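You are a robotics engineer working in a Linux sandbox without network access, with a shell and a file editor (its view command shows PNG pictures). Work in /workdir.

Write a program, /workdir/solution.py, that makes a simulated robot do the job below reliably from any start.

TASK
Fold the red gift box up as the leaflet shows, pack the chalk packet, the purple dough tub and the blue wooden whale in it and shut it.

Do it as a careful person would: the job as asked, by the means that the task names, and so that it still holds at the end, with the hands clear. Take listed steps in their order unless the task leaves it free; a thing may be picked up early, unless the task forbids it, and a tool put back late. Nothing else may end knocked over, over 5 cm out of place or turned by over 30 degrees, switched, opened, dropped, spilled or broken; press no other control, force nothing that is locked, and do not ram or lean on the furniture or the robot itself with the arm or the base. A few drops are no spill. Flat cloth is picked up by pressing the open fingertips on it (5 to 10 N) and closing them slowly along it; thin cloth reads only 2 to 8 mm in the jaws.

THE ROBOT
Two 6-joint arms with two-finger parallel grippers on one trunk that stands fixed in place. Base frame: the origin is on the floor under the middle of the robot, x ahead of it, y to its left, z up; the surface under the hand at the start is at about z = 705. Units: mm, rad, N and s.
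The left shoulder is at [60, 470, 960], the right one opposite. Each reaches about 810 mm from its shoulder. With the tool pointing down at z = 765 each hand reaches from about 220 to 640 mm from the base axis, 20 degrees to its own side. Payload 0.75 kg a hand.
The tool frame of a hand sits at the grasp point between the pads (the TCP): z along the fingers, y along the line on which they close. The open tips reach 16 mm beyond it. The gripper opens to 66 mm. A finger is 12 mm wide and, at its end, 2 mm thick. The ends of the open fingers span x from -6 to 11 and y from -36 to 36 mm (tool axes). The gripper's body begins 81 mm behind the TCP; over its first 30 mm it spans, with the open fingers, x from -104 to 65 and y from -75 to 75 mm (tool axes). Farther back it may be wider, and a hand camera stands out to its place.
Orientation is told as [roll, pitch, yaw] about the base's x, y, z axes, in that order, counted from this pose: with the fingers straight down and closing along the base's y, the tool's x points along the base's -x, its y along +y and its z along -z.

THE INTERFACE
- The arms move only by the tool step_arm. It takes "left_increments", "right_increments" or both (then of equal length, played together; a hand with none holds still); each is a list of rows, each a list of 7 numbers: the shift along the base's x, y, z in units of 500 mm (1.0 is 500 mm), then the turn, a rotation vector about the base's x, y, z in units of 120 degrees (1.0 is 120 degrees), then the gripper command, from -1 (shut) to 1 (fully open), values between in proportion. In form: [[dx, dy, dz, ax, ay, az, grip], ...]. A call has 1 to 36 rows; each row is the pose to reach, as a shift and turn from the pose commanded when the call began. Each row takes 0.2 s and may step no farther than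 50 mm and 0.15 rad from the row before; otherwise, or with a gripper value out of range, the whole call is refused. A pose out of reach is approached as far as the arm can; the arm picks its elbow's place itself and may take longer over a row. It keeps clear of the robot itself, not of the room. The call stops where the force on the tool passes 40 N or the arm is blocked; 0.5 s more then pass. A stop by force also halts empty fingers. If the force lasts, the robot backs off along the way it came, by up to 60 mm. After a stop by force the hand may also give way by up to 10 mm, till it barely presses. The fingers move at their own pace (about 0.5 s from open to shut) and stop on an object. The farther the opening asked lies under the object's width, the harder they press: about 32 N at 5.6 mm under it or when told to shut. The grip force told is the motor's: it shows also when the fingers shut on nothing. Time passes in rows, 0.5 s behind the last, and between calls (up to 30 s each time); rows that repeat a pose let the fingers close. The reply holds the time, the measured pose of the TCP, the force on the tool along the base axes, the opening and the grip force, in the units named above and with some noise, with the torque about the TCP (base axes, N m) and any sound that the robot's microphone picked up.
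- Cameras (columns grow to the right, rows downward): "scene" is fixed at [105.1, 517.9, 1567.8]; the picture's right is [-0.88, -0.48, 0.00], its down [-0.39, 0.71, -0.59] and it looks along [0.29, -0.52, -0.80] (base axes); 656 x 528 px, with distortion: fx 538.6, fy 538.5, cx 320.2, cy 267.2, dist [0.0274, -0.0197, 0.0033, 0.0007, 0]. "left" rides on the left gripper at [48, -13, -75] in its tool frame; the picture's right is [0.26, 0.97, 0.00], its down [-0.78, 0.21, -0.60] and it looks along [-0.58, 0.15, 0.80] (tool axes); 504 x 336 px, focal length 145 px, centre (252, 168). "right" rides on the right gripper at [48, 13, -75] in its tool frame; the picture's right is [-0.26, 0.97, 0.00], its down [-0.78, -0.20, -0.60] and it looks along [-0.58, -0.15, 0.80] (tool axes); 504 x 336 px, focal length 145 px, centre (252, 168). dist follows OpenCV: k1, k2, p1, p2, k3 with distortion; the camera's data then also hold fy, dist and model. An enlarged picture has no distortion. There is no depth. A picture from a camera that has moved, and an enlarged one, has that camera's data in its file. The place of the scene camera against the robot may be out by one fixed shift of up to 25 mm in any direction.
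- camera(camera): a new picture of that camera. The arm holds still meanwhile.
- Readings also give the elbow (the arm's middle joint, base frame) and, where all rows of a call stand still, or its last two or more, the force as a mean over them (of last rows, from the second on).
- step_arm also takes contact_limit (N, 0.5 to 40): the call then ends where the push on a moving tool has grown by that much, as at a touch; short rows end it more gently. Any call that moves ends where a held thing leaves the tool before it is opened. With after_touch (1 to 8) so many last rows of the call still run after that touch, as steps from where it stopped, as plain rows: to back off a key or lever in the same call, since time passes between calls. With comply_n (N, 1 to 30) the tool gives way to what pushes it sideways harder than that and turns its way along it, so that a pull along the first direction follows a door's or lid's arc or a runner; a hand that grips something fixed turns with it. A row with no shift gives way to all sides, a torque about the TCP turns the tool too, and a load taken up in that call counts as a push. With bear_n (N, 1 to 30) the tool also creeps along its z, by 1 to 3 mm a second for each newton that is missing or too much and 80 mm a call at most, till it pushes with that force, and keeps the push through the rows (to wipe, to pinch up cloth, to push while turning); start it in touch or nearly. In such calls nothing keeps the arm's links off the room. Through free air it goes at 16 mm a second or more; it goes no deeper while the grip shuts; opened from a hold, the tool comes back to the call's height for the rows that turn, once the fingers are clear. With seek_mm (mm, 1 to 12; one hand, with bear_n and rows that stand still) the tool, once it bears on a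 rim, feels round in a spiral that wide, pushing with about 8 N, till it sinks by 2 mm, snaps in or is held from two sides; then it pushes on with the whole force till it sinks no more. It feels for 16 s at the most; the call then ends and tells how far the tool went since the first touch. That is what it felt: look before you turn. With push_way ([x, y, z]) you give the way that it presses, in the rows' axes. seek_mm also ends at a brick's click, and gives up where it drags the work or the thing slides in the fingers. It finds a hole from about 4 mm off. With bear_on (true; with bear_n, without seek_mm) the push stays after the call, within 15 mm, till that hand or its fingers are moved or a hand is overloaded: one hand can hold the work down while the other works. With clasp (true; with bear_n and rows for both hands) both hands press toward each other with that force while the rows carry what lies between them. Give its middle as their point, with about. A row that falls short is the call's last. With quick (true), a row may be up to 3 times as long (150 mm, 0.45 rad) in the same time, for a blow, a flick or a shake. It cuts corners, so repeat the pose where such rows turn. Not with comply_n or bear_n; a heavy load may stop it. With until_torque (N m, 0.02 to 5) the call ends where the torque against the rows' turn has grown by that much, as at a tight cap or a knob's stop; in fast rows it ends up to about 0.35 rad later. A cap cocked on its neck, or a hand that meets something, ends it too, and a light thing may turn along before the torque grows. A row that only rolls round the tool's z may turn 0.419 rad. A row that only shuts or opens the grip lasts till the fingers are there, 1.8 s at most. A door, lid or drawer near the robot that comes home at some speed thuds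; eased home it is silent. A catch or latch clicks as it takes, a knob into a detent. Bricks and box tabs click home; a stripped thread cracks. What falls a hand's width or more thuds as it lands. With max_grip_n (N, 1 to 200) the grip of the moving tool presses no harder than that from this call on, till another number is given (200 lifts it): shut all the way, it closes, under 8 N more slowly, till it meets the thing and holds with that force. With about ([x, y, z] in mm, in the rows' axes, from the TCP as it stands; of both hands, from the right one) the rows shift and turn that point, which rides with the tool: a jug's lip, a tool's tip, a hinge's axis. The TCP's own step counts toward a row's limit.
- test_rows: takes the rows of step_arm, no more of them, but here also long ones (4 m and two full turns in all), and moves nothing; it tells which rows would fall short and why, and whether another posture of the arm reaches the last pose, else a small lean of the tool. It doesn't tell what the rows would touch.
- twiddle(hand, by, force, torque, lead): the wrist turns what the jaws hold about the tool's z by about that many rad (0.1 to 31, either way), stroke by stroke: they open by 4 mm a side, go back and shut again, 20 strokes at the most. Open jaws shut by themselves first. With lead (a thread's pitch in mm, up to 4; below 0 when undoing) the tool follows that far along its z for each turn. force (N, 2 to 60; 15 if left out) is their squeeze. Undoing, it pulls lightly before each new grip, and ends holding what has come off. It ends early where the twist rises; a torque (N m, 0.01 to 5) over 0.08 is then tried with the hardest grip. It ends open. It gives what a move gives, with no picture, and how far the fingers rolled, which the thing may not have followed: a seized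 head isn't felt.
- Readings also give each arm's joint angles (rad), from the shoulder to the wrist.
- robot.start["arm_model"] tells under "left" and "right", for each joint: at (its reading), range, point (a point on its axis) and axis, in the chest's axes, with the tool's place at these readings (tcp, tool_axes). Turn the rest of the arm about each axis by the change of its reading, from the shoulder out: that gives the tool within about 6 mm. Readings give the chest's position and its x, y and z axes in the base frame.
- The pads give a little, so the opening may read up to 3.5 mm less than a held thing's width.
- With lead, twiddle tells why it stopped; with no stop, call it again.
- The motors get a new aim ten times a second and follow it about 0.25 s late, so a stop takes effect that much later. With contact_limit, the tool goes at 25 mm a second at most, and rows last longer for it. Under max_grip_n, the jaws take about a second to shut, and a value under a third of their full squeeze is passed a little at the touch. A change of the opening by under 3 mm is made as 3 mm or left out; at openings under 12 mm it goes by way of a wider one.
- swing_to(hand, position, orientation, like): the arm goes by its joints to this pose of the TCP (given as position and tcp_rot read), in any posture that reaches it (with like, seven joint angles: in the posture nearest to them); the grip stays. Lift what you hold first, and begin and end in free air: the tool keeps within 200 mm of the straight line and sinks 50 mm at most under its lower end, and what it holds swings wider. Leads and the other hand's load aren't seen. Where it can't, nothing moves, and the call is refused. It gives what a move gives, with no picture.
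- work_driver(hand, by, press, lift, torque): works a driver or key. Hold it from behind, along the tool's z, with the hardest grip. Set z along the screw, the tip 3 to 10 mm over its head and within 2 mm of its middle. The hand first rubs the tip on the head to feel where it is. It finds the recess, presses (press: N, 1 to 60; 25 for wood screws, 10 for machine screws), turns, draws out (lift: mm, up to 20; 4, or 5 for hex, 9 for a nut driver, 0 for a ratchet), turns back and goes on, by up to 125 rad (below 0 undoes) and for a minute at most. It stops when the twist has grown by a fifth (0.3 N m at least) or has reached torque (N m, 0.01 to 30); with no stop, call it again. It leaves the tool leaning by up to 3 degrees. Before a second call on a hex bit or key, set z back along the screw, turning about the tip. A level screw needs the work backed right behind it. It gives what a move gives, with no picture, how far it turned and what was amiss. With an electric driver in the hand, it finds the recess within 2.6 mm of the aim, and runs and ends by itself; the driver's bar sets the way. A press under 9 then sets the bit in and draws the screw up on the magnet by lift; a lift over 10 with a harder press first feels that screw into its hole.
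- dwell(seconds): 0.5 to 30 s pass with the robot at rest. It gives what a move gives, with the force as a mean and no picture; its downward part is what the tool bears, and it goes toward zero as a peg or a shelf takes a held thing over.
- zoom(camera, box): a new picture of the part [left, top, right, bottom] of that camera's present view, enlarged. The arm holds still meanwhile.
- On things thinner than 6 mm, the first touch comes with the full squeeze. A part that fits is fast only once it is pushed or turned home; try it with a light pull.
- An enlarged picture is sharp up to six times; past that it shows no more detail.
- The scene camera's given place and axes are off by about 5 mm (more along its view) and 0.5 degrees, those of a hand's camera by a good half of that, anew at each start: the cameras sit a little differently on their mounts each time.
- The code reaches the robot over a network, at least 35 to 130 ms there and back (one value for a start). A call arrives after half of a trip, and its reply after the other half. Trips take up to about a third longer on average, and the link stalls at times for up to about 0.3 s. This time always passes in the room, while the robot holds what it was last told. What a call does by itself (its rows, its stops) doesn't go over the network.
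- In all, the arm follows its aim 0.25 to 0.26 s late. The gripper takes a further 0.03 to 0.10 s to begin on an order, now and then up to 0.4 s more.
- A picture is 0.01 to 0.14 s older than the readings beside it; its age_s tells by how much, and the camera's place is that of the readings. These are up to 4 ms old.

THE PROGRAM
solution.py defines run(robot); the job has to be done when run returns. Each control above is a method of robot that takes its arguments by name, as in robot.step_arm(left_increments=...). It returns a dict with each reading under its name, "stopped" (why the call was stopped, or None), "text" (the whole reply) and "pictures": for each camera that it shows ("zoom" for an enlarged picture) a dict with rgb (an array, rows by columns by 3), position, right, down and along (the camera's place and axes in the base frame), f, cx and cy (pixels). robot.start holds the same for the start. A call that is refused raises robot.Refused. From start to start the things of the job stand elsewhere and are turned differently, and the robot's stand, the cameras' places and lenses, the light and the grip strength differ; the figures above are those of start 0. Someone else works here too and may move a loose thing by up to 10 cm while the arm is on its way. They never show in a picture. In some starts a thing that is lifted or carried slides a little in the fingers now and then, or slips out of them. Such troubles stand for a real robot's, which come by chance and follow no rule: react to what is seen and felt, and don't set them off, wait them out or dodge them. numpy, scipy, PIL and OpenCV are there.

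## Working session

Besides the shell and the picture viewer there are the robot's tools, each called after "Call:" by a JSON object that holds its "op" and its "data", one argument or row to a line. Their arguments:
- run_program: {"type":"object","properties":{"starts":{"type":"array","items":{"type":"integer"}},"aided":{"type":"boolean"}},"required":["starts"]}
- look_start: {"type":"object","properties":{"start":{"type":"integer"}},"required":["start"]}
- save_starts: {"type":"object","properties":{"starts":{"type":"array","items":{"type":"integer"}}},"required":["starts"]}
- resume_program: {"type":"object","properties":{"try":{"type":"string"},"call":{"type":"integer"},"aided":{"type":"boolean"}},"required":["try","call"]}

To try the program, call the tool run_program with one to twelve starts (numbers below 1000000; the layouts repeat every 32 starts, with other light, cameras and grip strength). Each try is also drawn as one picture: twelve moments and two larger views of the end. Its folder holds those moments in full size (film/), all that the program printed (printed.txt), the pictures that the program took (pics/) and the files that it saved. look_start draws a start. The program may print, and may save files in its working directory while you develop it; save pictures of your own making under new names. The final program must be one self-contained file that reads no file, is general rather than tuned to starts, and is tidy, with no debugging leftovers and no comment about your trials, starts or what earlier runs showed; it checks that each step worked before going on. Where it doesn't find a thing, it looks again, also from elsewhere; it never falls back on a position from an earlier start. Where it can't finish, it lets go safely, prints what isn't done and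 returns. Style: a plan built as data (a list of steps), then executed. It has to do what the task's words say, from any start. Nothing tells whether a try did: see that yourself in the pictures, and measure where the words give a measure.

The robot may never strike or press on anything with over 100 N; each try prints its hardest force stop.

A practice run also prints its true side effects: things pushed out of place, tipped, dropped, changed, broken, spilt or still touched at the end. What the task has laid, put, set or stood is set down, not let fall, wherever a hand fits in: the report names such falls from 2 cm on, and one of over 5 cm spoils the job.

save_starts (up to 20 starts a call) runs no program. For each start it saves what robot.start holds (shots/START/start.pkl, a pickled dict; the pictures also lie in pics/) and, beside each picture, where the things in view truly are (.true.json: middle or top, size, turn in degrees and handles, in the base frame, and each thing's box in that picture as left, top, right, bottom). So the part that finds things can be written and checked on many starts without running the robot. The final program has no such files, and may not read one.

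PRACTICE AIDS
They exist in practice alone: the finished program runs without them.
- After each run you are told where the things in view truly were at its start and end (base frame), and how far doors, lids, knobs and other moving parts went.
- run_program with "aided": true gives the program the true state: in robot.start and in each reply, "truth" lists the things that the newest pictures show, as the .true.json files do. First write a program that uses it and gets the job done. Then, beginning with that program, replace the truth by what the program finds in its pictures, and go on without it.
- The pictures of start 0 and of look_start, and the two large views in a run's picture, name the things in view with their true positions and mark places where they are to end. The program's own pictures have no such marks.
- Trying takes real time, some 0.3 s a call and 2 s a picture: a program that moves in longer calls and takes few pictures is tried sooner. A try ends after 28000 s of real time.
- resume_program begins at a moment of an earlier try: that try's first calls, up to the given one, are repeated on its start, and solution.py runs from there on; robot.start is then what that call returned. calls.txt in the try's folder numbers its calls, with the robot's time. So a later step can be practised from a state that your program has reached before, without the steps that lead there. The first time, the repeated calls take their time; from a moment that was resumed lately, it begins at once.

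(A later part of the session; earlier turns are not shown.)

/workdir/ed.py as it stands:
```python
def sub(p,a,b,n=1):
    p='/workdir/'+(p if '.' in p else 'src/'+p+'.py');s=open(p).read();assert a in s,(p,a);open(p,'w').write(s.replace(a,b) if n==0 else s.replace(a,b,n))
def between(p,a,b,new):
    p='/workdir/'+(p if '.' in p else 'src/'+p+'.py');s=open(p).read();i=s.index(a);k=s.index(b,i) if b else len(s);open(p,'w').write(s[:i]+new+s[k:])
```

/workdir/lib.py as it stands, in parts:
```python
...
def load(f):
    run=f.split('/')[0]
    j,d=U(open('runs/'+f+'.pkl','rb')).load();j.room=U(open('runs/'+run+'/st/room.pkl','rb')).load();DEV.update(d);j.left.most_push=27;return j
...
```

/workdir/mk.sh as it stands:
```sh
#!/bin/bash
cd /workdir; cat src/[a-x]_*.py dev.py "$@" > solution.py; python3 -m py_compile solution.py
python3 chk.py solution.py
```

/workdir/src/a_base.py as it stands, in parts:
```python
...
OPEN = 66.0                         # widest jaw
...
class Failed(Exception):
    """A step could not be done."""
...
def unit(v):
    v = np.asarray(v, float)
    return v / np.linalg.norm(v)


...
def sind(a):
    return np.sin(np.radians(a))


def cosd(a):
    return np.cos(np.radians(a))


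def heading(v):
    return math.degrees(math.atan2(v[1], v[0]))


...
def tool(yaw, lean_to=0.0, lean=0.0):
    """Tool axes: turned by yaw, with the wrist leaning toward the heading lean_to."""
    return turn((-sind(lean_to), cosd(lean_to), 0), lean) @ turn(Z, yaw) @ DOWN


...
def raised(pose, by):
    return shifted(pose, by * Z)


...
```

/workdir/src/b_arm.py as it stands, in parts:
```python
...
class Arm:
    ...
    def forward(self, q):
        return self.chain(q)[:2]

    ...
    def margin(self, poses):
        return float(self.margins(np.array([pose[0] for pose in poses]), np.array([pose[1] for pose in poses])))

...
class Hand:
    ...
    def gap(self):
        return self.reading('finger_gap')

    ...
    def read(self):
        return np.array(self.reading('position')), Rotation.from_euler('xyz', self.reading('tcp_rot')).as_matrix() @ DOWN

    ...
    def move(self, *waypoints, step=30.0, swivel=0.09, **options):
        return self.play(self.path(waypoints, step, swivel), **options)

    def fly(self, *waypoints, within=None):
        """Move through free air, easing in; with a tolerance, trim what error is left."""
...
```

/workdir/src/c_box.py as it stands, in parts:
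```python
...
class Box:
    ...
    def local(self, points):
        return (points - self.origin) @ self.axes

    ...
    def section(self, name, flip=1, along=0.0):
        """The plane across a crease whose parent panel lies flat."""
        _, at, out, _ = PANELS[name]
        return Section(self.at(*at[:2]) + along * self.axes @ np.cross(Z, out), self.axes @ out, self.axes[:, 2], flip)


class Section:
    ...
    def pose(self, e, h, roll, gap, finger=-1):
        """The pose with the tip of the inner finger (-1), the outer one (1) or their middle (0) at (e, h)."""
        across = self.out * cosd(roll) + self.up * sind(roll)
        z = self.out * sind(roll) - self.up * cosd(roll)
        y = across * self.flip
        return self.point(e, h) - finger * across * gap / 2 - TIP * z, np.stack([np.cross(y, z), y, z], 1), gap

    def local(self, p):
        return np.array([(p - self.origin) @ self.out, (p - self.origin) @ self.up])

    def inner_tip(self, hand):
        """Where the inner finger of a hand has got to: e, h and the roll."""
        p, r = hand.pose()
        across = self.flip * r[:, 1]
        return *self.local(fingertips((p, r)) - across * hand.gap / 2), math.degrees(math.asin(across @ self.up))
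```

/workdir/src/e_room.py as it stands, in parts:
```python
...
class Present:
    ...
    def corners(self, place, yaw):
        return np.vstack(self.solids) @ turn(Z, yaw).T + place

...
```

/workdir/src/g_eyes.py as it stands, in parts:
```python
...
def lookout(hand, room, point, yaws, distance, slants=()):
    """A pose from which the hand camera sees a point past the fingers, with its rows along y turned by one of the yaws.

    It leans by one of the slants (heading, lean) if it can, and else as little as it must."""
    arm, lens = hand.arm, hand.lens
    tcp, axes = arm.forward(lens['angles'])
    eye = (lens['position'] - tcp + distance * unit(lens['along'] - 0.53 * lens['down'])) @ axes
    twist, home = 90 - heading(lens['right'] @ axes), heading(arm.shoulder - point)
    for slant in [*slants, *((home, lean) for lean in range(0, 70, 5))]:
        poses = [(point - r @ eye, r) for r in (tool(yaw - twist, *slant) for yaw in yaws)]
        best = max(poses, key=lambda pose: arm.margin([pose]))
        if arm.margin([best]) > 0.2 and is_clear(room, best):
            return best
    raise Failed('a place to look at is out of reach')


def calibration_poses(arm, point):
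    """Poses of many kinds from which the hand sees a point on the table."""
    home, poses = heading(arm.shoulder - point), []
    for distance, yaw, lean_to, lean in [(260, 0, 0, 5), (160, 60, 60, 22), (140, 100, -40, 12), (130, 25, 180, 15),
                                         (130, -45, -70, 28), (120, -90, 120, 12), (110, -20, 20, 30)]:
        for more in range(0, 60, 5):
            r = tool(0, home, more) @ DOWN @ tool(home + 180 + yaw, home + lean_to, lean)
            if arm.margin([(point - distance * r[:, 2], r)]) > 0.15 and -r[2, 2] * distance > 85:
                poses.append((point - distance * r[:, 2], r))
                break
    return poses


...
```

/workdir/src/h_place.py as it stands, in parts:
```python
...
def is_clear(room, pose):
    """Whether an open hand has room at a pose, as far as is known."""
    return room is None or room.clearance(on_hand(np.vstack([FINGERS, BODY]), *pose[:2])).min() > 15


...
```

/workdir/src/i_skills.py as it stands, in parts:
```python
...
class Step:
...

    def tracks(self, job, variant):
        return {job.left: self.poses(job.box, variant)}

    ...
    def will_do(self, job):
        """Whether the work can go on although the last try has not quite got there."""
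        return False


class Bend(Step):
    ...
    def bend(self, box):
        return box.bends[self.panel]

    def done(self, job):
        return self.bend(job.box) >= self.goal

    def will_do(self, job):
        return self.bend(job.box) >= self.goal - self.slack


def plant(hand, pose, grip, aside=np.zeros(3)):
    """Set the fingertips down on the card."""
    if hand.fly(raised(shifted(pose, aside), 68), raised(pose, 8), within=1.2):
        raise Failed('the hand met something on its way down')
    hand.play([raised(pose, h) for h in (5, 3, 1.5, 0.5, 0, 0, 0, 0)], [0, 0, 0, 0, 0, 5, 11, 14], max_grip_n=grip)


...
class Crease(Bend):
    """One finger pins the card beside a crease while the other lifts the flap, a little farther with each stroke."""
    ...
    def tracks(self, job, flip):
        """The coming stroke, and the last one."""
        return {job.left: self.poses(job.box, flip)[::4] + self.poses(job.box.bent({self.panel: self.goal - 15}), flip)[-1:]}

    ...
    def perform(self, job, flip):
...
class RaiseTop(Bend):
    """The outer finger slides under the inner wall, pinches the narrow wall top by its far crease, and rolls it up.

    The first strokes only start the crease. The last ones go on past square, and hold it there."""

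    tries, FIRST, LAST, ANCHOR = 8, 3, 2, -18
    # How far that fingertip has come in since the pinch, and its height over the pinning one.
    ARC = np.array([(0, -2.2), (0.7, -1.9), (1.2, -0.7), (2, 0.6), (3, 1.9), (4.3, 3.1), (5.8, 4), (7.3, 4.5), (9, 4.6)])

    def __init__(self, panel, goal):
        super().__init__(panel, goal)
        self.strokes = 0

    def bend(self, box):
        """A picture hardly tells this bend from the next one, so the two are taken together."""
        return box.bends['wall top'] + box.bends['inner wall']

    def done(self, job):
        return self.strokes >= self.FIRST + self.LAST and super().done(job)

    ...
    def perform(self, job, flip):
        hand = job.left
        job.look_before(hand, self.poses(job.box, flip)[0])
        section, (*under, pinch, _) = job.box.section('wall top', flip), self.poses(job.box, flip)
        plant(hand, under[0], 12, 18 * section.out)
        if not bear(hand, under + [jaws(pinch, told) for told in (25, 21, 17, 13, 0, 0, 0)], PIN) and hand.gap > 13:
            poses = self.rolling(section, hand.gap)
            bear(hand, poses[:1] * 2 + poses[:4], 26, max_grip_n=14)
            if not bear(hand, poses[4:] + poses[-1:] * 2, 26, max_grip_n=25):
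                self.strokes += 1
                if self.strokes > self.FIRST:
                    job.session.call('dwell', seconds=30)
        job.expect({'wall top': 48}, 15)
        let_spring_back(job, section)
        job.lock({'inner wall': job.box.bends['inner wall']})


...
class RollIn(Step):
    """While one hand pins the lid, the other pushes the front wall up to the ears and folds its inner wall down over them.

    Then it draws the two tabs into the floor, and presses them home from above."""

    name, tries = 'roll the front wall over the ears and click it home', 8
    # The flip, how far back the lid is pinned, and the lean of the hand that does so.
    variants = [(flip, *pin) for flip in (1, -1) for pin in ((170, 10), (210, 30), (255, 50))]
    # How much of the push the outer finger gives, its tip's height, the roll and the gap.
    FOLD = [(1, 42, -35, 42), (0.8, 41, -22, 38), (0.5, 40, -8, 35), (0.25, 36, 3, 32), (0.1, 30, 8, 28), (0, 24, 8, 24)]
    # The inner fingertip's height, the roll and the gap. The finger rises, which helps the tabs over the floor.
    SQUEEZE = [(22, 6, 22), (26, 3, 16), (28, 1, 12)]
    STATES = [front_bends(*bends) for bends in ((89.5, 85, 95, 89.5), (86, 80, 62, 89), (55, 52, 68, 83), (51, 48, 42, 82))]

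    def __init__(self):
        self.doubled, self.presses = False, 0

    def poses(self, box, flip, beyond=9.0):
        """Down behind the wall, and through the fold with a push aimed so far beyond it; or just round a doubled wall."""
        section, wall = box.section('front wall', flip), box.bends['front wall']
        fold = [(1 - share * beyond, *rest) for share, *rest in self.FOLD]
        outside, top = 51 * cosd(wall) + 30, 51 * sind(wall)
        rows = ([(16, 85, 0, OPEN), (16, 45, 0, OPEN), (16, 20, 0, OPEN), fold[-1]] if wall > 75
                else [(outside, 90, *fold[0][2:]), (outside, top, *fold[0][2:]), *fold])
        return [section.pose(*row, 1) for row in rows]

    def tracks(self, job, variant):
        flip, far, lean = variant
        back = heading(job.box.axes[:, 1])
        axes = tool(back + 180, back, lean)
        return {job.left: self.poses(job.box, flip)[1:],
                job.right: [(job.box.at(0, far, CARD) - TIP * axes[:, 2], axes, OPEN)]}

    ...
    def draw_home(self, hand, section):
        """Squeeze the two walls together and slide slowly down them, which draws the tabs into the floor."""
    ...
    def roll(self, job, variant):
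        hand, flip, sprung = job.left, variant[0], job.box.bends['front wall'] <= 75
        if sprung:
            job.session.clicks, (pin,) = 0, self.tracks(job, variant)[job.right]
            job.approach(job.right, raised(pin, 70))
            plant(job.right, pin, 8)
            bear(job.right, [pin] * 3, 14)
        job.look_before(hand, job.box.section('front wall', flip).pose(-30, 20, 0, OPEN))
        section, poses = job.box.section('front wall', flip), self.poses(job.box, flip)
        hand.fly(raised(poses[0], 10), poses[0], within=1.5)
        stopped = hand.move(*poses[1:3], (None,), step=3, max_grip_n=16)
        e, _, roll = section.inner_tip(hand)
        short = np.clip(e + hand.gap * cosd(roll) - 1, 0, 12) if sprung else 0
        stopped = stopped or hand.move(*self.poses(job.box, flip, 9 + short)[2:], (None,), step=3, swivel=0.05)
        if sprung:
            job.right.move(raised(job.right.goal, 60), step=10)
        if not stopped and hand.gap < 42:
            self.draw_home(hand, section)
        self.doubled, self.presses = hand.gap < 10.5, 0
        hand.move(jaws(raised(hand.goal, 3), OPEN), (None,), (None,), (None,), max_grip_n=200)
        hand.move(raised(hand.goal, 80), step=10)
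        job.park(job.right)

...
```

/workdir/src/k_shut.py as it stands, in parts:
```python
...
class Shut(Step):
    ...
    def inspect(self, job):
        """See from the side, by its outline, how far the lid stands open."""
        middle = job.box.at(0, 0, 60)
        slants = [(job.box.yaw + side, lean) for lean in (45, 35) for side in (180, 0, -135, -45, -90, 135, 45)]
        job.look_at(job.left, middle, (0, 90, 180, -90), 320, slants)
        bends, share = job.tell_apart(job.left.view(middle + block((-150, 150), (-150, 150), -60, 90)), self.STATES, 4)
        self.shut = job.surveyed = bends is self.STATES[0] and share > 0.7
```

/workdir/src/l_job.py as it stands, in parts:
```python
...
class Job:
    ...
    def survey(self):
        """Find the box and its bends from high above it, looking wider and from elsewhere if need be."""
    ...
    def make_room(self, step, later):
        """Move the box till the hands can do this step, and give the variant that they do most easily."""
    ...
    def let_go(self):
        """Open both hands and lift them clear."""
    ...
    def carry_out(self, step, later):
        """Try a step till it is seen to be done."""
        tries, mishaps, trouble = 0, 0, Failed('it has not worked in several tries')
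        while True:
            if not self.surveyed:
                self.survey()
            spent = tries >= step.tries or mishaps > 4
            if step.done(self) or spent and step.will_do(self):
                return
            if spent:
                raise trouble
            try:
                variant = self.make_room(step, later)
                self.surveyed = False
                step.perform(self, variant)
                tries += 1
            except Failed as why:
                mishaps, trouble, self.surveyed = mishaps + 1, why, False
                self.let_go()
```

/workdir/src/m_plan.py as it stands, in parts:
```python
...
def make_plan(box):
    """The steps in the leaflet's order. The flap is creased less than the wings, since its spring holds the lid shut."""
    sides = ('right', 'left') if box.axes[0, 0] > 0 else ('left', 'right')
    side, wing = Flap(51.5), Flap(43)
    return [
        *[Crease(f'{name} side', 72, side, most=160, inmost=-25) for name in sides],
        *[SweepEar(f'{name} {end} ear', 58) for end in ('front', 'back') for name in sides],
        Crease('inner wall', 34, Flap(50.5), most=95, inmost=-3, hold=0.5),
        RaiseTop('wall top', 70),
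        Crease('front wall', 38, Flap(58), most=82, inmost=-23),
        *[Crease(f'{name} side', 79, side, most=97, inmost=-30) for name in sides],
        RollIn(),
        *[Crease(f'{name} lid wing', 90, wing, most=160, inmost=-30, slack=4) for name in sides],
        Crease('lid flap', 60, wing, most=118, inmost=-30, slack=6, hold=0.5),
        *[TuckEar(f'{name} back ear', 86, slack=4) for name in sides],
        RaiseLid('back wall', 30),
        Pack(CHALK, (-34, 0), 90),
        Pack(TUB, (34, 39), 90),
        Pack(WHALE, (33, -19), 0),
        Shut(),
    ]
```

```bash
cd /workdir; cat src/j_pack.py dev.py; cat x_trace.py x_rtrace.py x_peak.py; cat brief.sh last.sh rt.sh lib.py
```

```text
# ---------------------------------------------------------------- packing

PRESENTS = CHALK, TUB, WHALE


def about_z(degrees):
    return Rotation.from_euler('z', np.reshape(degrees, (-1, 1)), degrees=True).as_matrix().reshape(*np.shape(degrees), 3, 3)


def grasps_of(present):
    """Poses of the hand on a present, in the present's own axes, and how awkward each of them is."""
    poses, costs = [], []
    for flip, lean, roll in product((0, 180), (0, 18, -18, 35, -35), (0, 8, -8)):
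        axes = turn(Z, flip) @ turn(Y, lean) @ turn(X, roll) @ DOWN
        height = 6 + 4 * abs(sind(lean)) + present.width / 2 * abs(sind(roll))
        poses.append(((present.grip_at, 0, height) - TIP * axes[:, 2], axes))
        costs.append(abs(lean) / 150 + abs(roll) / 20)
    return *stacked(poses), np.array(costs)


def holding(spots, p, r):
    """The poses of a hand with the grasp (p, r) on a present at spots (x, y, z, yaw)."""
    turns = about_z(spots[..., 3])
    return spots[..., :3] + (turns @ p[..., None])[..., 0], turns @ r


def way_between(source, target, height):
    """Spots from a source up to a height, across, and down to a target."""
    change = target - source
    change[..., 3] = wrap(change[..., 3])
    way = source[..., None, :] + change[..., None, :] * np.array([0, 0, 0.25, 0.5, 0.75, 1, 1])[:, None]
    way[..., 1:-1, 2] = TABLE + height
    return way


class Pack(Step):
    """Put a present in its place in the box; if no hand reaches both, the right hand first sets it down for the left."""

    tries, GRIP, OVER_TRAY, OVER_WALL = 6, 9, 46, 68

    def __init__(self, present, slot, yaw):
        self.present, self.slot, self.yaw = present, slot, yaw
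        self.name = f'pack the {present.name}'

    def slots(self, box):
        return np.array([(*box.at(*self.slot, CARD), box.yaw + self.yaw + half) for half in (0, 180)])

    def poses(self, box, flip):
        p, r, _ = grasps_of(self.present)
        pose = holding(self.slots(box)[int(flip > 0)], p[0], r[0])
        return [raised(pose, self.OVER_WALL), pose]

    def eases(self, job, places, which):
        """The lid must not stand between the box and the tray, and a spot that both hands reach should stay free."""
        points, eases = self.free_spots(job)
        free = job.box.distance(places.seen_from(points[:12] + 30 * Z, which)) > 80
        return np.minimum(super().eases(job, places, which),
                          np.minimum(0.9 + 2 * cosd(places.all[which, 2]), np.max(free * eases[:12], 1, initial=0.1)))

    def beyond(self, job):
        """How far the present lies outside the part of the floor that the lid's flaps leave free."""
        corners = job.box.local(self.present.corners(*job.places[self.present.name]))[:, :2]
        return np.maximum((-79, -61) - corners, corners - (79, 74)).max()

    def done(self, job):
        return self.beyond(job) <= 0

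    def will_do(self, job):
        return self.beyond(job) < 10

    def rate(self, job, hand, sources, targets, height):
        """How easily a hand takes the present from each source to each target with each grasp."""
        p, r, costs = grasps_of(self.present)
        p, r = holding(way_between(sources[:, None, None], targets[:, None], height), p[:, None], r[:, None])
        fingers = on_hand(FINGERS - np.sign(FINGERS) * Y * (OPEN - self.present.width - 8) / 2, p, r)
        body = on_hand(BODY, p, r)
        gaps = [job.room.clearance(body) / 25, job.box.distance(body) / 12, 0.4 + job.box.distance(fingers) / 12]
        gaps += [0.3 + other.distance(fingers, *job.places[other.name]) / 15 for other in PRESENTS if other is not self.present]
        return np.min([np.minimum(hand.arm.margins(p, r) / 0.2, 1), *[gap.min((-1, -2)) for gap in gaps]], 0) - costs

    def free_spots(self, job):
        """Spots on the table or in the tray where only the box may be in the way, and how easily both hands reach them."""
        room, points = job.room, level_grid(np.array([400, 0, TABLE]), 200, 20).reshape(-1, 3)
        free = room.in_tray(points, -52) | (room.clearance(points + 15 * Z) > 50) & (points[:, 0] > room.front + 50)
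        for other in PRESENTS:
            free &= (other is self.present) | (other.distance(points, *job.places[other.name]) > 55)
        points = points[free]
        eases = (720 - np.hypot(points[:, 0] - job.left.arm.shoulder[0], np.abs(points[:, 1]) + job.left.arm.shoulder[1])) / 60
        return points[np.argsort(-eases)], -np.sort(-eases)

    def halfway_spots(self, job):
        points = self.free_spots(job)[0]
        points = points[job.box.distance(points + 30 * Z) > 70]
        return np.array([(*job.on_ground(point), yaw) for point in points[:12:2] for yaw in range(0, 360, 30)])

    def choose(self, job):
        """The hand, grasp, source and target of the next carry, and its height."""
        place, yaw = job.places[self.present.name]
        sources = np.array([(*place, yaw + more) for more in (range(0, 180, 30) if self.present is TUB else (0,))])
        slots, spots = self.slots(job.box), self.halfway_spots(job)
        options = [(hand, slots, self.OVER_WALL, self.rate(job, hand, sources, slots, self.OVER_WALL)) for hand in (job.left, job.right)]
        if max(option[3].max() for option in options) < 0.5 and len(spots):
            onward = self.rate(job, job.left, spots, slots, self.OVER_WALL).max((1, 2))[:, None]
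            first = self.rate(job, job.right, sources, spots, self.OVER_TRAY)
            options.append((job.right, spots, self.OVER_TRAY, 0.8 * np.minimum(first, onward) + 0.1 * (first + onward) - 0.15))
        hand, targets, height, eases = max(options, key=lambda option: option[3].max())
        source, target, grasp = np.unravel_index(eases.argmax(), eases.shape)
        if eases.max() < -0.7:
            raise Failed('it lies where no hand can take it')
        return hand, [part[grasp] for part in grasps_of(self.present)[:2]], sources[source], targets[target], height

    def pick(self, job, hand, grasp, spot):
        """Close in on the present by sight and grip it. Gives the spot where it was."""
        present = self.present
        job.make_way_for(hand)
        job.approach(hand, hand.arm.pulled_in(raised(holding(spot, *grasp), 110)))
        for _ in range(2):
            seen = present.find(hand.view(spot[:3] + block((-75, 75), (-75, 75), 0, 20)), spot[:3], 24)
            turned = seen and (seen[1] - spot[3] + present.symmetry / 2) % present.symmetry - present.symmetry / 2
            if not seen or abs(turned) > 30:
                raise Failed(f'the {present.name} is not where it was')
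            spot = np.r_[seen[0], spot[3] + turned * (present is not TUB)]
            hand.fly(raised(holding(spot, *grasp), 38), within=1.5)
        if hand.move(holding(spot, *grasp), step=4, contact_limit=16) and hand.pose()[0][2] > holding(spot, *grasp)[0][2] + 6:
            raise Failed('the hand met something on its way down')
        hand.move((None, None, 0), *[(None,)] * 4, max_grip_n=self.GRIP)
        if abs(hand.gap - present.width) > 8:
            raise Failed(f'the hand has missed the {present.name}')
        return spot

    def perform(self, job, variant):
        present = self.present
        job.find(present)
        if self.done(job):
            return
        hand, grasp, source, target, height = self.choose(job)
        way = list(zip(*holding(way_between(self.pick(job, hand, grasp, source), target, height), *grasp)))
        stopped = hand.move(*way[1:-1], (None,), step=14, swivel=0.07, carrying=True) or \
            hand.move(raised(way[-1], 14), step=6, carrying=True)
        job.places[present.name] = job.on_ground(fingertips(hand.pose())), target[3]
        if stopped or hand.gap < present.width - 10:
            raise Failed(f'the {present.name} has not come along')
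        hand.move(raised(way[-1], -2), step=1.5, contact_limit=9)
        hand.move(jaws(hand.pose(), hand.gap + 9), (None,), (None,))
        hand.move(raised(hand.goal, 75), step=12)
        job.find(present)
        job.park(job.right)

# ---- development harness
import pickle, os, sys
np.set_printoptions(precision=1,suppress=True,linewidth=200)
_LOG=[]
def log(*a):
    if not _LOG: _LOG.append(open('log.txt','w'))
    print(*a,file=_LOG[0],flush=True)
class _P(pickle.Pickler):
    def persistent_id(s,o):
        if isinstance(o,type) and o.__module__==Session.__module__: return o.__name__
        if o is DEV.get('robot',0): return 'ROBOT'
class _U(pickle.Unpickler):
    def persistent_load(s,n): return DEV['robot'] if n=='ROBOT' else globals()[n]
DEV={'truth':{},'fresh':set(),'calls':0}
def _note(r):
    if r.get('truth'): DEV['fresh']=set()
    for t in r.get('truth',[]) or []:
        k=t['name'].replace('red gift box','').strip() or 'box';DEV['truth'][k]=t;DEV['fresh'].add(k)
_call0=Session.call
def _call(s,name,**kw):
    DEV['calls']+=1
    r=_call0(s,name,**kw);_note(r)
    if 'left_position' in r:
        s.last={k:v for k,v in r.items() if k not in('pictures','truth')}
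        extra=[l for l in r['text'].split('\n') if not re.match(r'(time|(left|right)(_position|_tcp_rot|_ft_force|_wrist_torque|_finger_gap|_gripper_force|_joint|_elbow|_mean force| joints)|chest|stopped|truth|stops so far)',l) and l.strip()]
        st=r['stopped'] and r['stopped'].replace('the force on the tool ','').split('(the read')[0].replace('the commanded pose is now the measured one','C=M').replace('(left hand): ','').replace('stopped in ','')
        if extra or (st and 'as much as' not in st): log('  call',DEV['calls'],name,st,extra or '')
    return r
Session.call=_call
def mark(job,tag=''):
    os.makedirs('st',exist_ok=True)
    if job.room is not None and job.room.clear.dtype!='f4': job.room.clear=job.room.clear.astype('f4')
    room,job.room=job.room,None
    if room is not None and not os.path.exists('st/room.pkl'): _P(open('st/room.pkl','wb')).dump(room)
    _P(open('st/%d.pkl'%DEV['calls'],'wb')).dump((job,{k:v for k,v in DEV.items() if k!='robot'}));job.room=room;log('== mark',DEV['calls'],tag)
def restore(robot,f):
    DEV['robot']=robot;job,d=_U(open('/workdir/runs/'+f+'.pkl','rb')).load();DEV.update(d);_note(robot.start)
    for h in(job.left,job.right): h.arm.__dict__.setdefault('extra',np.zeros((2,6)))
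    job.room=_U(open('/workdir/runs/'+f.split('/')[0]+'/st/room.pkl','rb')).load();return job
def begin(robot): DEV['robot']=robot;_note(robot.start)
def truebox():
    truth=DEV['truth'];b=truth['box'];c=np.array(b['centre'])
    M={'back wall':(0,76.6),'front wall':(0,-76.6),'right side':(91.5,0),'left side':(-91.5,0)}
    F={'lid':(0,127.6),'lid flap':(0,270.7),'right lid wing':(87,199.3),'left lid wing':(-87,199.3)}
    if all(abs(truth[k]['now'])<2 for k in('lid','back wall') if k in truth): M.update(F)
    A=[(0,0)];B=[c[:2]]
    for k,v in M.items():
        if k in DEV['fresh']: A+=[v];B+=[truth[k]['pivot'][:2]]
    A=np.array(A)@[1,1j];B=np.array(B)@[1,1j]
    r=np.sum((B-B.mean())*np.conj(A-A.mean()))+5000*np.exp(1j*np.radians(b['yaw']));r/=abs(r);t=B.mean()-r*A.mean()
    return Box([t.real,t.imag,705],turn(Z,np.degrees(np.angle(r))),{k:truth[k]['now'] for k in PANELS if k in truth})
def short(k): return ''.join(w[0] for w in k.split())
def tstate():
    T=DEV['truth'];b=T['box']
    return ' '.join('%s=%.0f'%(short(k),t['now']) for k,t in sorted(T.items()) if k in PANELS and k in DEV['fresh'] and abs(t['now'])>0.9)+' @%d,%d,%d y%d t%d'%(*b['centre'],b['yaw'],b['tilt'])+('' if 'box' in DEV['fresh'] else ' STALE')
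_fit0=fit_box
def fit_box(*a):
    r=_fit0(*a);DEV['share']=r[2];return r
_refit0=Job.refit
def _refit(j,box,cam,spread,least):
    before=dict(j.doubts);prior=j.box;ok=_refit0(j,box,cam,spread,least);kind='S' if spread[0]>3 else 'l'
    os.makedirs('looks',exist_ok=True);T=truebox() if 'box' in DEV['truth'] else None
    pickle.dump(dict(cam={k:v for k,v in cam.items() if k!='red'},truth=T and T.__dict__,fresh=set(DEV['fresh']),prior=prior.__dict__,doubts=before,kind=kind,got=j.box.__dict__),open('looks/%03d.pkl'%DEV['calls'],'wb'))
    b=j.box;out=[]
    for k in PANELS:
        t=T.bends[k] if T and k in DEV['fresh'] else None
        if before.get(k,0)>6.5 or t is not None and abs(t-b.bends[k])>5: out.append('%s=%.0f/%s'%(short(k),b.bends[k],'?' if t is None else '%.0f'%t))
    log(' ',kind,DEV['calls'],'%.2f'%DEV['share'],'' if ok else 'REJECT','%d,%d/%d'%(*b.origin[:2],b.yaw),T and (b.origin-T.origin).round().astype(int),*out,('TILT %d'%DEV['truth']['box']['tilt'] if T and DEV['truth']['box']['tilt']>2 else ''))
    return ok
Job.refit=_refit
_room0=Job.make_room
def _room(j,step,later):
    try: v=_room0(j,step,later)
    except Failed as e: log(' ROOM',e);raise
    P=Places(j.box,j.room,False);log(' try',v,'ease %.1f'%step.eases(j,P,[P.here]).max(),*(np.round(step.course(j.box)[1])[[0,-1],0] if isinstance(step,Crease) else ()));return v
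Job.make_room=_room
_move0=Job.move_box
def _move(j,route): log(' move',route[0].round(),route[-1].round(),len(route));return _move0(j,route)
Job.move_box=_move
_go0=Job.let_go
def _go(j): log(' MISHAP',DEV['calls'],sys.exc_info()[1]);_go0(j)
Job.let_go=_go
def work(j,first=0,last=None):
    plan=make_plan(DEV.setdefault("box0",j.box))
    for i in range(first,last or len(plan)):
        mark(j,'%d %s t%d'%(i,plan[i].name,j.session.last['time']))
        try: j.carry_out(plan[i],plan[i+1:])
        except Failed as e: log('FAILED',e);break
    else: mark(j,'end')
    if 'box' in DEV['truth']: log(tstate())
_choose0=Pack.choose
def _choose(s,j):
    r=_choose0(s,j);z=r[1][1][:,2];log(' carry',r[0].name,'lean %.0f roll %.0f'%(np.degrees(np.arcsin(z[0])),np.degrees(np.arcsin(z[1]))),r[2].round(),r[3].round());return r
Pack.choose=_choose
_pf0=Present.find
def _pf(s,cam,centre,reach,allowed=None):
    r=_pf0(s,cam,centre,reach,allowed);t=DEV['truth'].get(s.name) if s.name in DEV['fresh'] else None
    if reach>30 or not r: log('  f',DEV['calls'],short(s.name),reach,r and (r[0][:2].round(),round(r[1])),t and ((np.array(t['centre'])-(r[0] if r else 0)).round(),round(t['yaw']),round(t['tilt'])))
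    return r
Present.find=_pf
_insp0=Shut.inspect
def _insp(s,j):
    global fit_box
    keep,got=fit_box,[]
    def spy(box,cam,*a): r=keep(box,cam,*a);got.append((r[2],cam));return r
    prior=j.box;fit_box=spy
    try: _insp0(s,j)
    finally: fit_box=keep
    T=truebox() if 'box' in DEV['truth'] else None;os.makedirs('looks',exist_ok=True)
    pickle.dump(dict(cam={k:v for k,v in got[0][1].items() if k!='red'},truth=T and T.__dict__,prior=prior.__dict__,got=j.box.__dict__,kind='I'),open('looks/I%03d.pkl'%DEV['calls'],'wb'))
    log(' inspect',DEV['calls'],*['%.2f'%g[0] for g in got],s.shut,T and tstate())
Shut.inspect=_insp
_tell0=Job.tell_apart
def _tell(s,cam,states,doubt):
    r=_tell0(s,cam,states,doubt);log(' told',states.index(r[0]),'%.2f'%r[1],'box' in DEV['truth'] and tstate());return r
Job.tell_apart=_tell
_lsb0=let_spring_back
def let_spring_back(j,sec):
    e=sec.inner_tip(j.left)[0];DEV['share']=None;_lsb0(j,sec)
    if DEV['share'] is not None: log('  off e%.0f %.2f'%(e,DEV['share']))
_plant0=plant
def plant(hand,pose,*a):
    _plant0(hand,pose,*a);m=np.hypot(*(hand.pose()[0]-pose[0])[:2])
    if m>4: log('  miss %.0f'%m)
def trace(j,names,section=None,pics=False):
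    base=Session.call
    def call(s,name,**kw):
        r=base(s,name,**kw)
        if name in('step_arm','swing_to') and DEV.get('trace',1):
            h=j.left
            if fingertips(h.pose())[2]>705+70: return r
            sec=section or j.box.section('front wall');T=DEV['truth'];b=T['box']
            p,R=h.pose();tip=sec.local(fingertips((p,R)))
            log(' ',DEV['calls'],name[:2],'tips',tip.round(),'in %.1f %.1f r%.0f'%sec.inner_tip(h),'gap %.1f sq %.0f'%(h.gap,h.squeeze),'F',np.round(h.reading('ft_force')),' '.join('%s=%.0f'%(short(k),T[k]['now']) for k in names if k in DEV['fresh']),'@%d,%d,%d t%d'%(*b['centre'],b['tilt']),'STOP'*bool(r['stopped']))
            if pics: base(s,'camera',camera='scene')
        return r
    Session.call=call
_perf0=RollIn.perform
def _perf(s,j,v):
    base=Session.call
    trace(j,('front wall','wall top','inner wall','left front ear','right front ear'))
    try: _perf0(s,j,v)
    finally: Session.call=base
RollIn.perform=_perf
_mv0=Hand.move
def _mv(h,*w,**o):
    if DEV.get('each') and len(w)>5:
        for x in w:
            st=_mv0(h,x,**o)
            if st: return st
    else: return _mv0(h,*w,**o)
Hand.move=_mv
_lsb1=let_spring_back
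def let_spring_back(j,sec):
    T=DEV['truth']
    if 'wall top' in T and np.linalg.norm(sec.origin-j.box.section('wall top').origin)<3:
        log('  pk %.0f,%.0f g%.0f r%.0f'%(T['wall top']['now'],T['inner wall']['now'],j.left.gap,sec.inner_tip(j.left)[2]))
    _lsb1(j,sec)
#!/bin/bash
# brief.sh RUN [from] : one line a step, with the panel's estimate/truth after each look
python3 - "$@" <<'P'
import sys,glob,re
for d in sorted(glob.glob('/workdir/runs/%s*'%sys.argv[1])):
    print('####',d.split('/')[-1]);out=[];key=None;first=int(sys.argv[2]) if len(sys.argv)>2 else 0;on=first==0
    for l in open(d+'/log.txt'):
        l=re.sub(r' +',' ',l.strip())
        m=re.match(r'== mark (\d+) (\d+) (.*) t(\d+)',l)
        if m:
            on=int(m[2])>=first;name=m[3].replace('fold the ','');key=''.join(w[0] for w in name.split());keys=[key]+(['iw'] if key=='wt' else [])
            if m[3].startswith('roll') or m[3].startswith('click'): keys=['fw','wt','iw']
            if on: out.append('\n%s@%s %s:'%(m[2],m[1],key[:5]))
        elif not on or key is None:
            if on and ('FAIL' in l or 'REJ' in l): out.append(l[:60])
        elif re.match(r'[Sl] \d',l):
            t=l.split();v=[x.split('=')[1] if len(keys)==1 else x for x in t if x.split('=')[0] in keys]
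            if 'REJECT' in l: out.append('REJ'+t[0]+t[2])
            elif t[0]=='S': out.append(','.join(v) or '.')
            if 'TILT' in l: out.append('TILT')
        elif l.startswith('try'): out.append('|'+re.sub(r'try (.*) ease (\S+).*',r'e\2',l))
        elif l.startswith('move'): out.append('>'+','.join(re.findall(r'-?\d+',l.split('] [')[1])[:3]))
        elif l.startswith('call'):
            out.append('~' if 'left the tool' in l else '['+re.sub(r'call (\d+) \w+ (None )?',r'\1 ',l).replace('passed its limit at ','')[:70]+']')
        elif l.startswith('f '): out.append('f' if 'None' not in l.split('(')[0] else 'f-')
        elif l.startswith('carry'): out.append(' '.join(l.split()[1:6]))
        elif l.startswith('== mark'): out.append('\n'+l[8:])
        elif re.match(r'\d+ s[tw] tips',l): pass
        elif 'None' not in l: out.append('{'+l[:170]+'}')
    print(' '.join(out).replace(' \n','\n').strip())
    p=[l for l in open(d+'/printed.txt').read().splitlines() if l.strip()]
    if p: print('PRINTED',p[-3:])
P
#!/bin/bash
cat $(ls -d /workdir/runs/* | sort -V | tail -1)/log.txt | cut -c1-${1:-150}
#!/bin/bash
./last.sh 170 | grep -v '^ *[Sl] ' | grep -v 'left the tool' | sed 's/st tips \[[^]]*\]//; s/  */ /g'
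import sys,pickle
exec(open('solution.py').read())
class U(pickle.Unpickler):
    def persistent_load(s,n): return None if n=='ROBOT' else globals()[n]
def load(f):
    run=f.split('/')[0]
    j,d=U(open('runs/'+f+'.pkl','rb')).load();j.room=U(open('runs/'+run+'/st/room.pkl','rb')).load();DEV.update(d);j.left.most_push=27;return j
def roomimg(j,box=None):
    h=(j.room.clear<=0).sum(2)*7
    im=cv2.applyColorMap(np.clip(h,0,255).astype('u1'),cv2.COLORMAP_JET);im[h==0]=255
    im=cv2.resize(im,None,fx=3,fy=3,interpolation=0)
    for c in (box or j.box).corners():
        cv2.polylines(im,[(((c-j.room.corner)[:,1::-1])/7*3).astype('i4')],True,(0,0,200),1)
    return im[::-1,::-1].copy()
def look(run,n):
    d=pickle.load(open('runs/%s/looks/%s.pkl'%(run,n),'rb'));d['cam']['red']=redness(d['cam']['rgb'])
    for k in('prior','got','truth'):
        if d[k]: b=Box(0,0);b.__dict__.update(d[k]);d[k]=b
    return d
def gam(a,g=.6): return ((a/255.)**g*255).astype('u1')[...,::-1].copy()
def draw(d,box=None,scale=1):
    im=cv2.resize(gam(d['cam']['rgb']),None,fx=scale,fy=scale)
    _,_,p,n,band=visible_edges(box or d['got'],d['cam'])
    for q,b in zip(p,band): cv2.circle(im,tuple((q*scale).astype(int)),1,(255,255,0) if b else(0,255,0),-1)
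    return im
```

```bash
cd /workdir; cat ed.py; cat > t.py <<'E'
from ed import *
sub('m_plan',"Crease(f'{name} side', 72, side, most=160, inmost=-25)","Crease(f'{name} side', 86, side, most=160, inmost=-38)")
sub('i_skills',"tries, FIRST, LAST, ANCHOR = 8, 3, 2, -18","tries, FIRST, LAST, ANCHOR = 8, 3, 1, -18")
sub('i_skills',"        plant(hand, under[0], 12, 18 * section.out)\n","""        edge = section.local(job.box.corners(['inner wall'])[0].mean(0))[0] * 1.75
        plant(hand, under[0], 12, np.clip(edge - 25, -8, 18) * section.out)
""")
between('i_skills',"    # How much of the push the outer finger gives","    # The inner fingertip's height, the roll and the gap.","""    # How much of the push the outer finger gives, its tip's height, the roll and the gap.
    RAISE = [(1, 36, 0, OPEN), (1, 40, -18, OPEN), (1, 42, -35, OPEN)]
    FOLD = [(1, 42, -35, 42), (0.8, 41, -22, 38), (0.5, 40, -8, 35), (0.25, 36, 3, 32), (0.1, 30, 8, 28), (0, 24, 8, 24)]
""")
E
python3 t.py; grep -n "RAISE" -A3 src/i_skills.py
```

```text
def sub(p,a,b,n=1):
    p='/workdir/'+(p if '.' in p else 'src/'+p+'.py');s=open(p).read();assert a in s,(p,a);open(p,'w').write(s.replace(a,b) if n==0 else s.replace(a,b,n))
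def between(p,a,b,new):
    p='/workdir/'+(p if '.' in p else 'src/'+p+'.py');s=open(p).read();i=s.index(a);k=s.index(b,i) if b else len(s);open(p,'w').write(s[:i]+new+s[k:])
244:    RAISE = [(1, 36, 0, OPEN), (1, 40, -18, OPEN), (1, 42, -35, OPEN)]
245-    FOLD = [(1, 42, -35, 42), (0.8, 41, -22, 38), (0.5, 40, -8, 35), (0.25, 36, 3, 32), (0.1, 30, 8, 28), (0, 24, 8, 24)]
246-    # The inner fingertip's height, the roll and the gap. The finger rises, which helps the tabs over the floor.
247-    SQUEEZE = [(22, 6, 22), (26, 3, 16), (28, 1, 12)]
```

```bash
cd /workdir; cat > t.py <<'E'
from ed import *
sub('i_skills',"        edge = section.local(job.box.corners(['inner wall'])[0].mean(0))[0] * 1.75\n","        edge = 7 * cosd(job.box.bends['wall top']) + 50.5 * cosd(self.bend(job.box))\n")
between('i_skills',"    def poses(self, box, flip, beyond=9.0):","    def tracks(self, job, variant):\n        flip, far, lean",'''    def poses(self, box, flip, beyond=9.0):
        """Down behind the wall and up against it, and then through the fold, with a push aimed so far beyond it.

        If the wall is doubled already, the jaws just go down round it."""
        section, wall = box.section('front wall', flip), box.bends['front wall']
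        outside, top = 51 * cosd(wall) + 9, 51 * sind(wall)
        push, fold = ([(1 - share * beyond, *rest) for share, *rest in rows] for rows in (self.RAISE, self.FOLD))
        parts = (([(16, 85, 0, OPEN), (16, 45, 0, OPEN), (16, 20, 0, OPEN)], fold[-1:]) if wall > 75
                 else ([(outside - 3, 90, 8, OPEN), (outside, top - 8, 8, OPEN), *push], fold))
        return [[section.pose(*row, 1) for row in rows] for rows in parts]

''')
sub('i_skills',"        return {job.left: self.poses(job.box, flip)[1:],\n","        push, fold = self.poses(job.box, flip)\n        return {job.left: push[1:] + fold,\n")
between('i_skills',"        section, poses = job.box.section('front wall', flip), self.poses(job.box, flip)\n        hand.fly(raised(poses[0], 10)","        self.doubled, self.presses = hand.gap < 10.5, 0",'''        section, (push, _) = job.box.section('front wall', flip), self.poses(job.box, flip)
        hand.fly(raised(push[0], 10), push[0], within=1.5)
        stopped = hand.move(*push[1:], (None,), step=3, swivel=0.06, max_grip_n=16)
        short = np.clip(section.outer_tip(hand)[0] - 1, 0, 12) if sprung else 0
        stopped = stopped or hand.move(*self.poses(job.box, flip, 9 + short)[1], (None,), step=3, swivel=0.05)
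        if sprung:
            job.right.move(raised(job.right.goal, 60), step=10)
        if not stopped and hand.gap < 42 and section.outer_tip(hand)[1] < 47:
            self.draw_home(hand, section)
''')
open('src/c_box.py','a').write('''    def outer_tip(self, hand):
        e, h, roll = self.inner_tip(hand)
        return e + hand.gap * cosd(roll), h + hand.gap * sind(roll)

''')
between('g_eyes',"    It leans by one of the slants","def calibration_poses",'''    It leans by one of the slants (heading, lean) if it can, and else as little as it must.
    Where none of this will do, it turns any way, and comes nearer."""
    arm, lens = hand.arm, hand.lens
    tcp, axes = arm.forward(lens['angles'])
    twist, home = 90 - heading(lens['right'] @ axes), heading(arm.shoulder - point)
    for share, turns in product((1, 0.75, 0.55), (yaws, range(0, 360, 30))):
        eye = (lens['position'] - tcp + share * distance * unit(lens['along'] - 0.53 * lens['down'])) @ axes
        for slant in [*slants, *product([home], range(0, 70, 5)), *product((0, home - 70, home + 70), (15, 30))]:
            poses = [(point - r @ eye, r) for r in (tool(yaw - twist, *slant) for yaw in turns)]
            best = max(poses, key=lambda pose: arm.margin([pose]))
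            if arm.margin([best]) > 0.2 and is_clear(room, best):
                return best
    raise Failed('a place to look at is out of reach')


''')
sub('k_shut',"share > 0.7","share > 0.85")
E
python3 t.py; tail -12 src/c_box.py; ./mk.sh x_trace.py x_rtrace.py x_peak.py full.py; ./brief.sh 145_start18 | cut -c1-600; tail -12 runs/145_start18/log.txt
```

```text
    def inner_tip(self, hand):
        """Where the inner finger of a hand has got to: e, h and the roll."""
        p, r = hand.pose()
        across = self.flip * r[:, 1]
        return *self.local(fingertips((p, r)) - across * hand.gap / 2), math.degrees(math.asin(across @ self.up))


    def outer_tip(self, hand):
        e, h, roll = self.inner_tip(hand)
        return e + hand.gap * cosd(roll), h + hand.gap * sind(roll)

#### 145_start18
0@71 ls: |e0.4 {off e-7 0.98} 1/2 . |e0.4 ~ {off e0 0.98} 24/23 20/23 |e0.4 {off e-13 1.00} 43/51 45/51 |e0.2 88/87
1@144 rs: >407,489,165 . |e1.0 ~ {off e-11 1.00} 23/27 {FAILED a place to look at is out of reach} {lbe=-10 lfe=-10 ls=87 rs=27 @407,482,706 y165 t0}
== mark 144 1 fold the right side t301
 move [ 307.  169. -150.] [407. 489. 165.] 17
  l 147 0.95  307,169/-150 [6 5 1] lbe=-4/-10 
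  S 158 0.98  406,486/165 [ 4  4 -1] lbe=-10/-10 
 try 1 ease 1.0 0.0 60.0
  l 161 0.99  405,484/165 [3 2 0] 
  call 168 step_arm row 3 the held thing left the tool; C=M 
  off e-11 1.00
  S 177 0.98  410,484/164 [ 3  3 -1] rs=23/27 rfe=4/0 rbe=1/0 
FAILED a place to look at is out of reach
lbe=-10 lfe=-10 ls=87 rs=27 @407,482,706 y165 t0
 MISHAP 177 None
```

```bash
cd /workdir; cat > t.py <<'E'
from ed import *
sub('c_box',"self.up))\n\n\n    def outer_tip","self.up))\n\n    def outer_tip")
s=open('src/c_box.py').read().rstrip('\n')+'\n\n\n';open('src/c_box.py','w').write(s)
between('l_job',"        tries, mishaps, trouble = 0, 0,",None,'''        tries, mishaps, trouble = 0, 0, Failed('it has not worked in several tries')
        while True:
            spent = tries >= step.tries or mishaps > 4
            try:
                if not self.surveyed:
                    self.survey()
                if step.done(self) or spent and step.will_do(self):
                    return
                if spent:
                    raise trouble
                variant = self.make_room(step, later)
                self.surveyed = False
                step.perform(self, variant)
                tries += 1
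            except Failed as why:
                if spent:
                    raise
                mishaps, trouble, self.surveyed = mishaps + 1, why, False
                self.let_go()


''')
E
python3 t.py; ./mk.sh x_trace.py x_rtrace.py x_peak.py full.py; cat > t.py <<'E'
exec(open('lib.py').read())
import time
j=load('145_start18/st/144')
bad=0;t=time.time()
for x in range(200,700,60):
  for y in range(-100,750,80):
    for d in (330,420):
        try: p=lookout(j.left,j.room,np.array([x,y,720.]),np.array([50,230]),d)
        except Failed: bad+=1;print(x,y,d,end='; ')
print(bad,time.time()-t)
E
python3 t.py
```

```text
680 700 330; 1 0.26398730278015137
```

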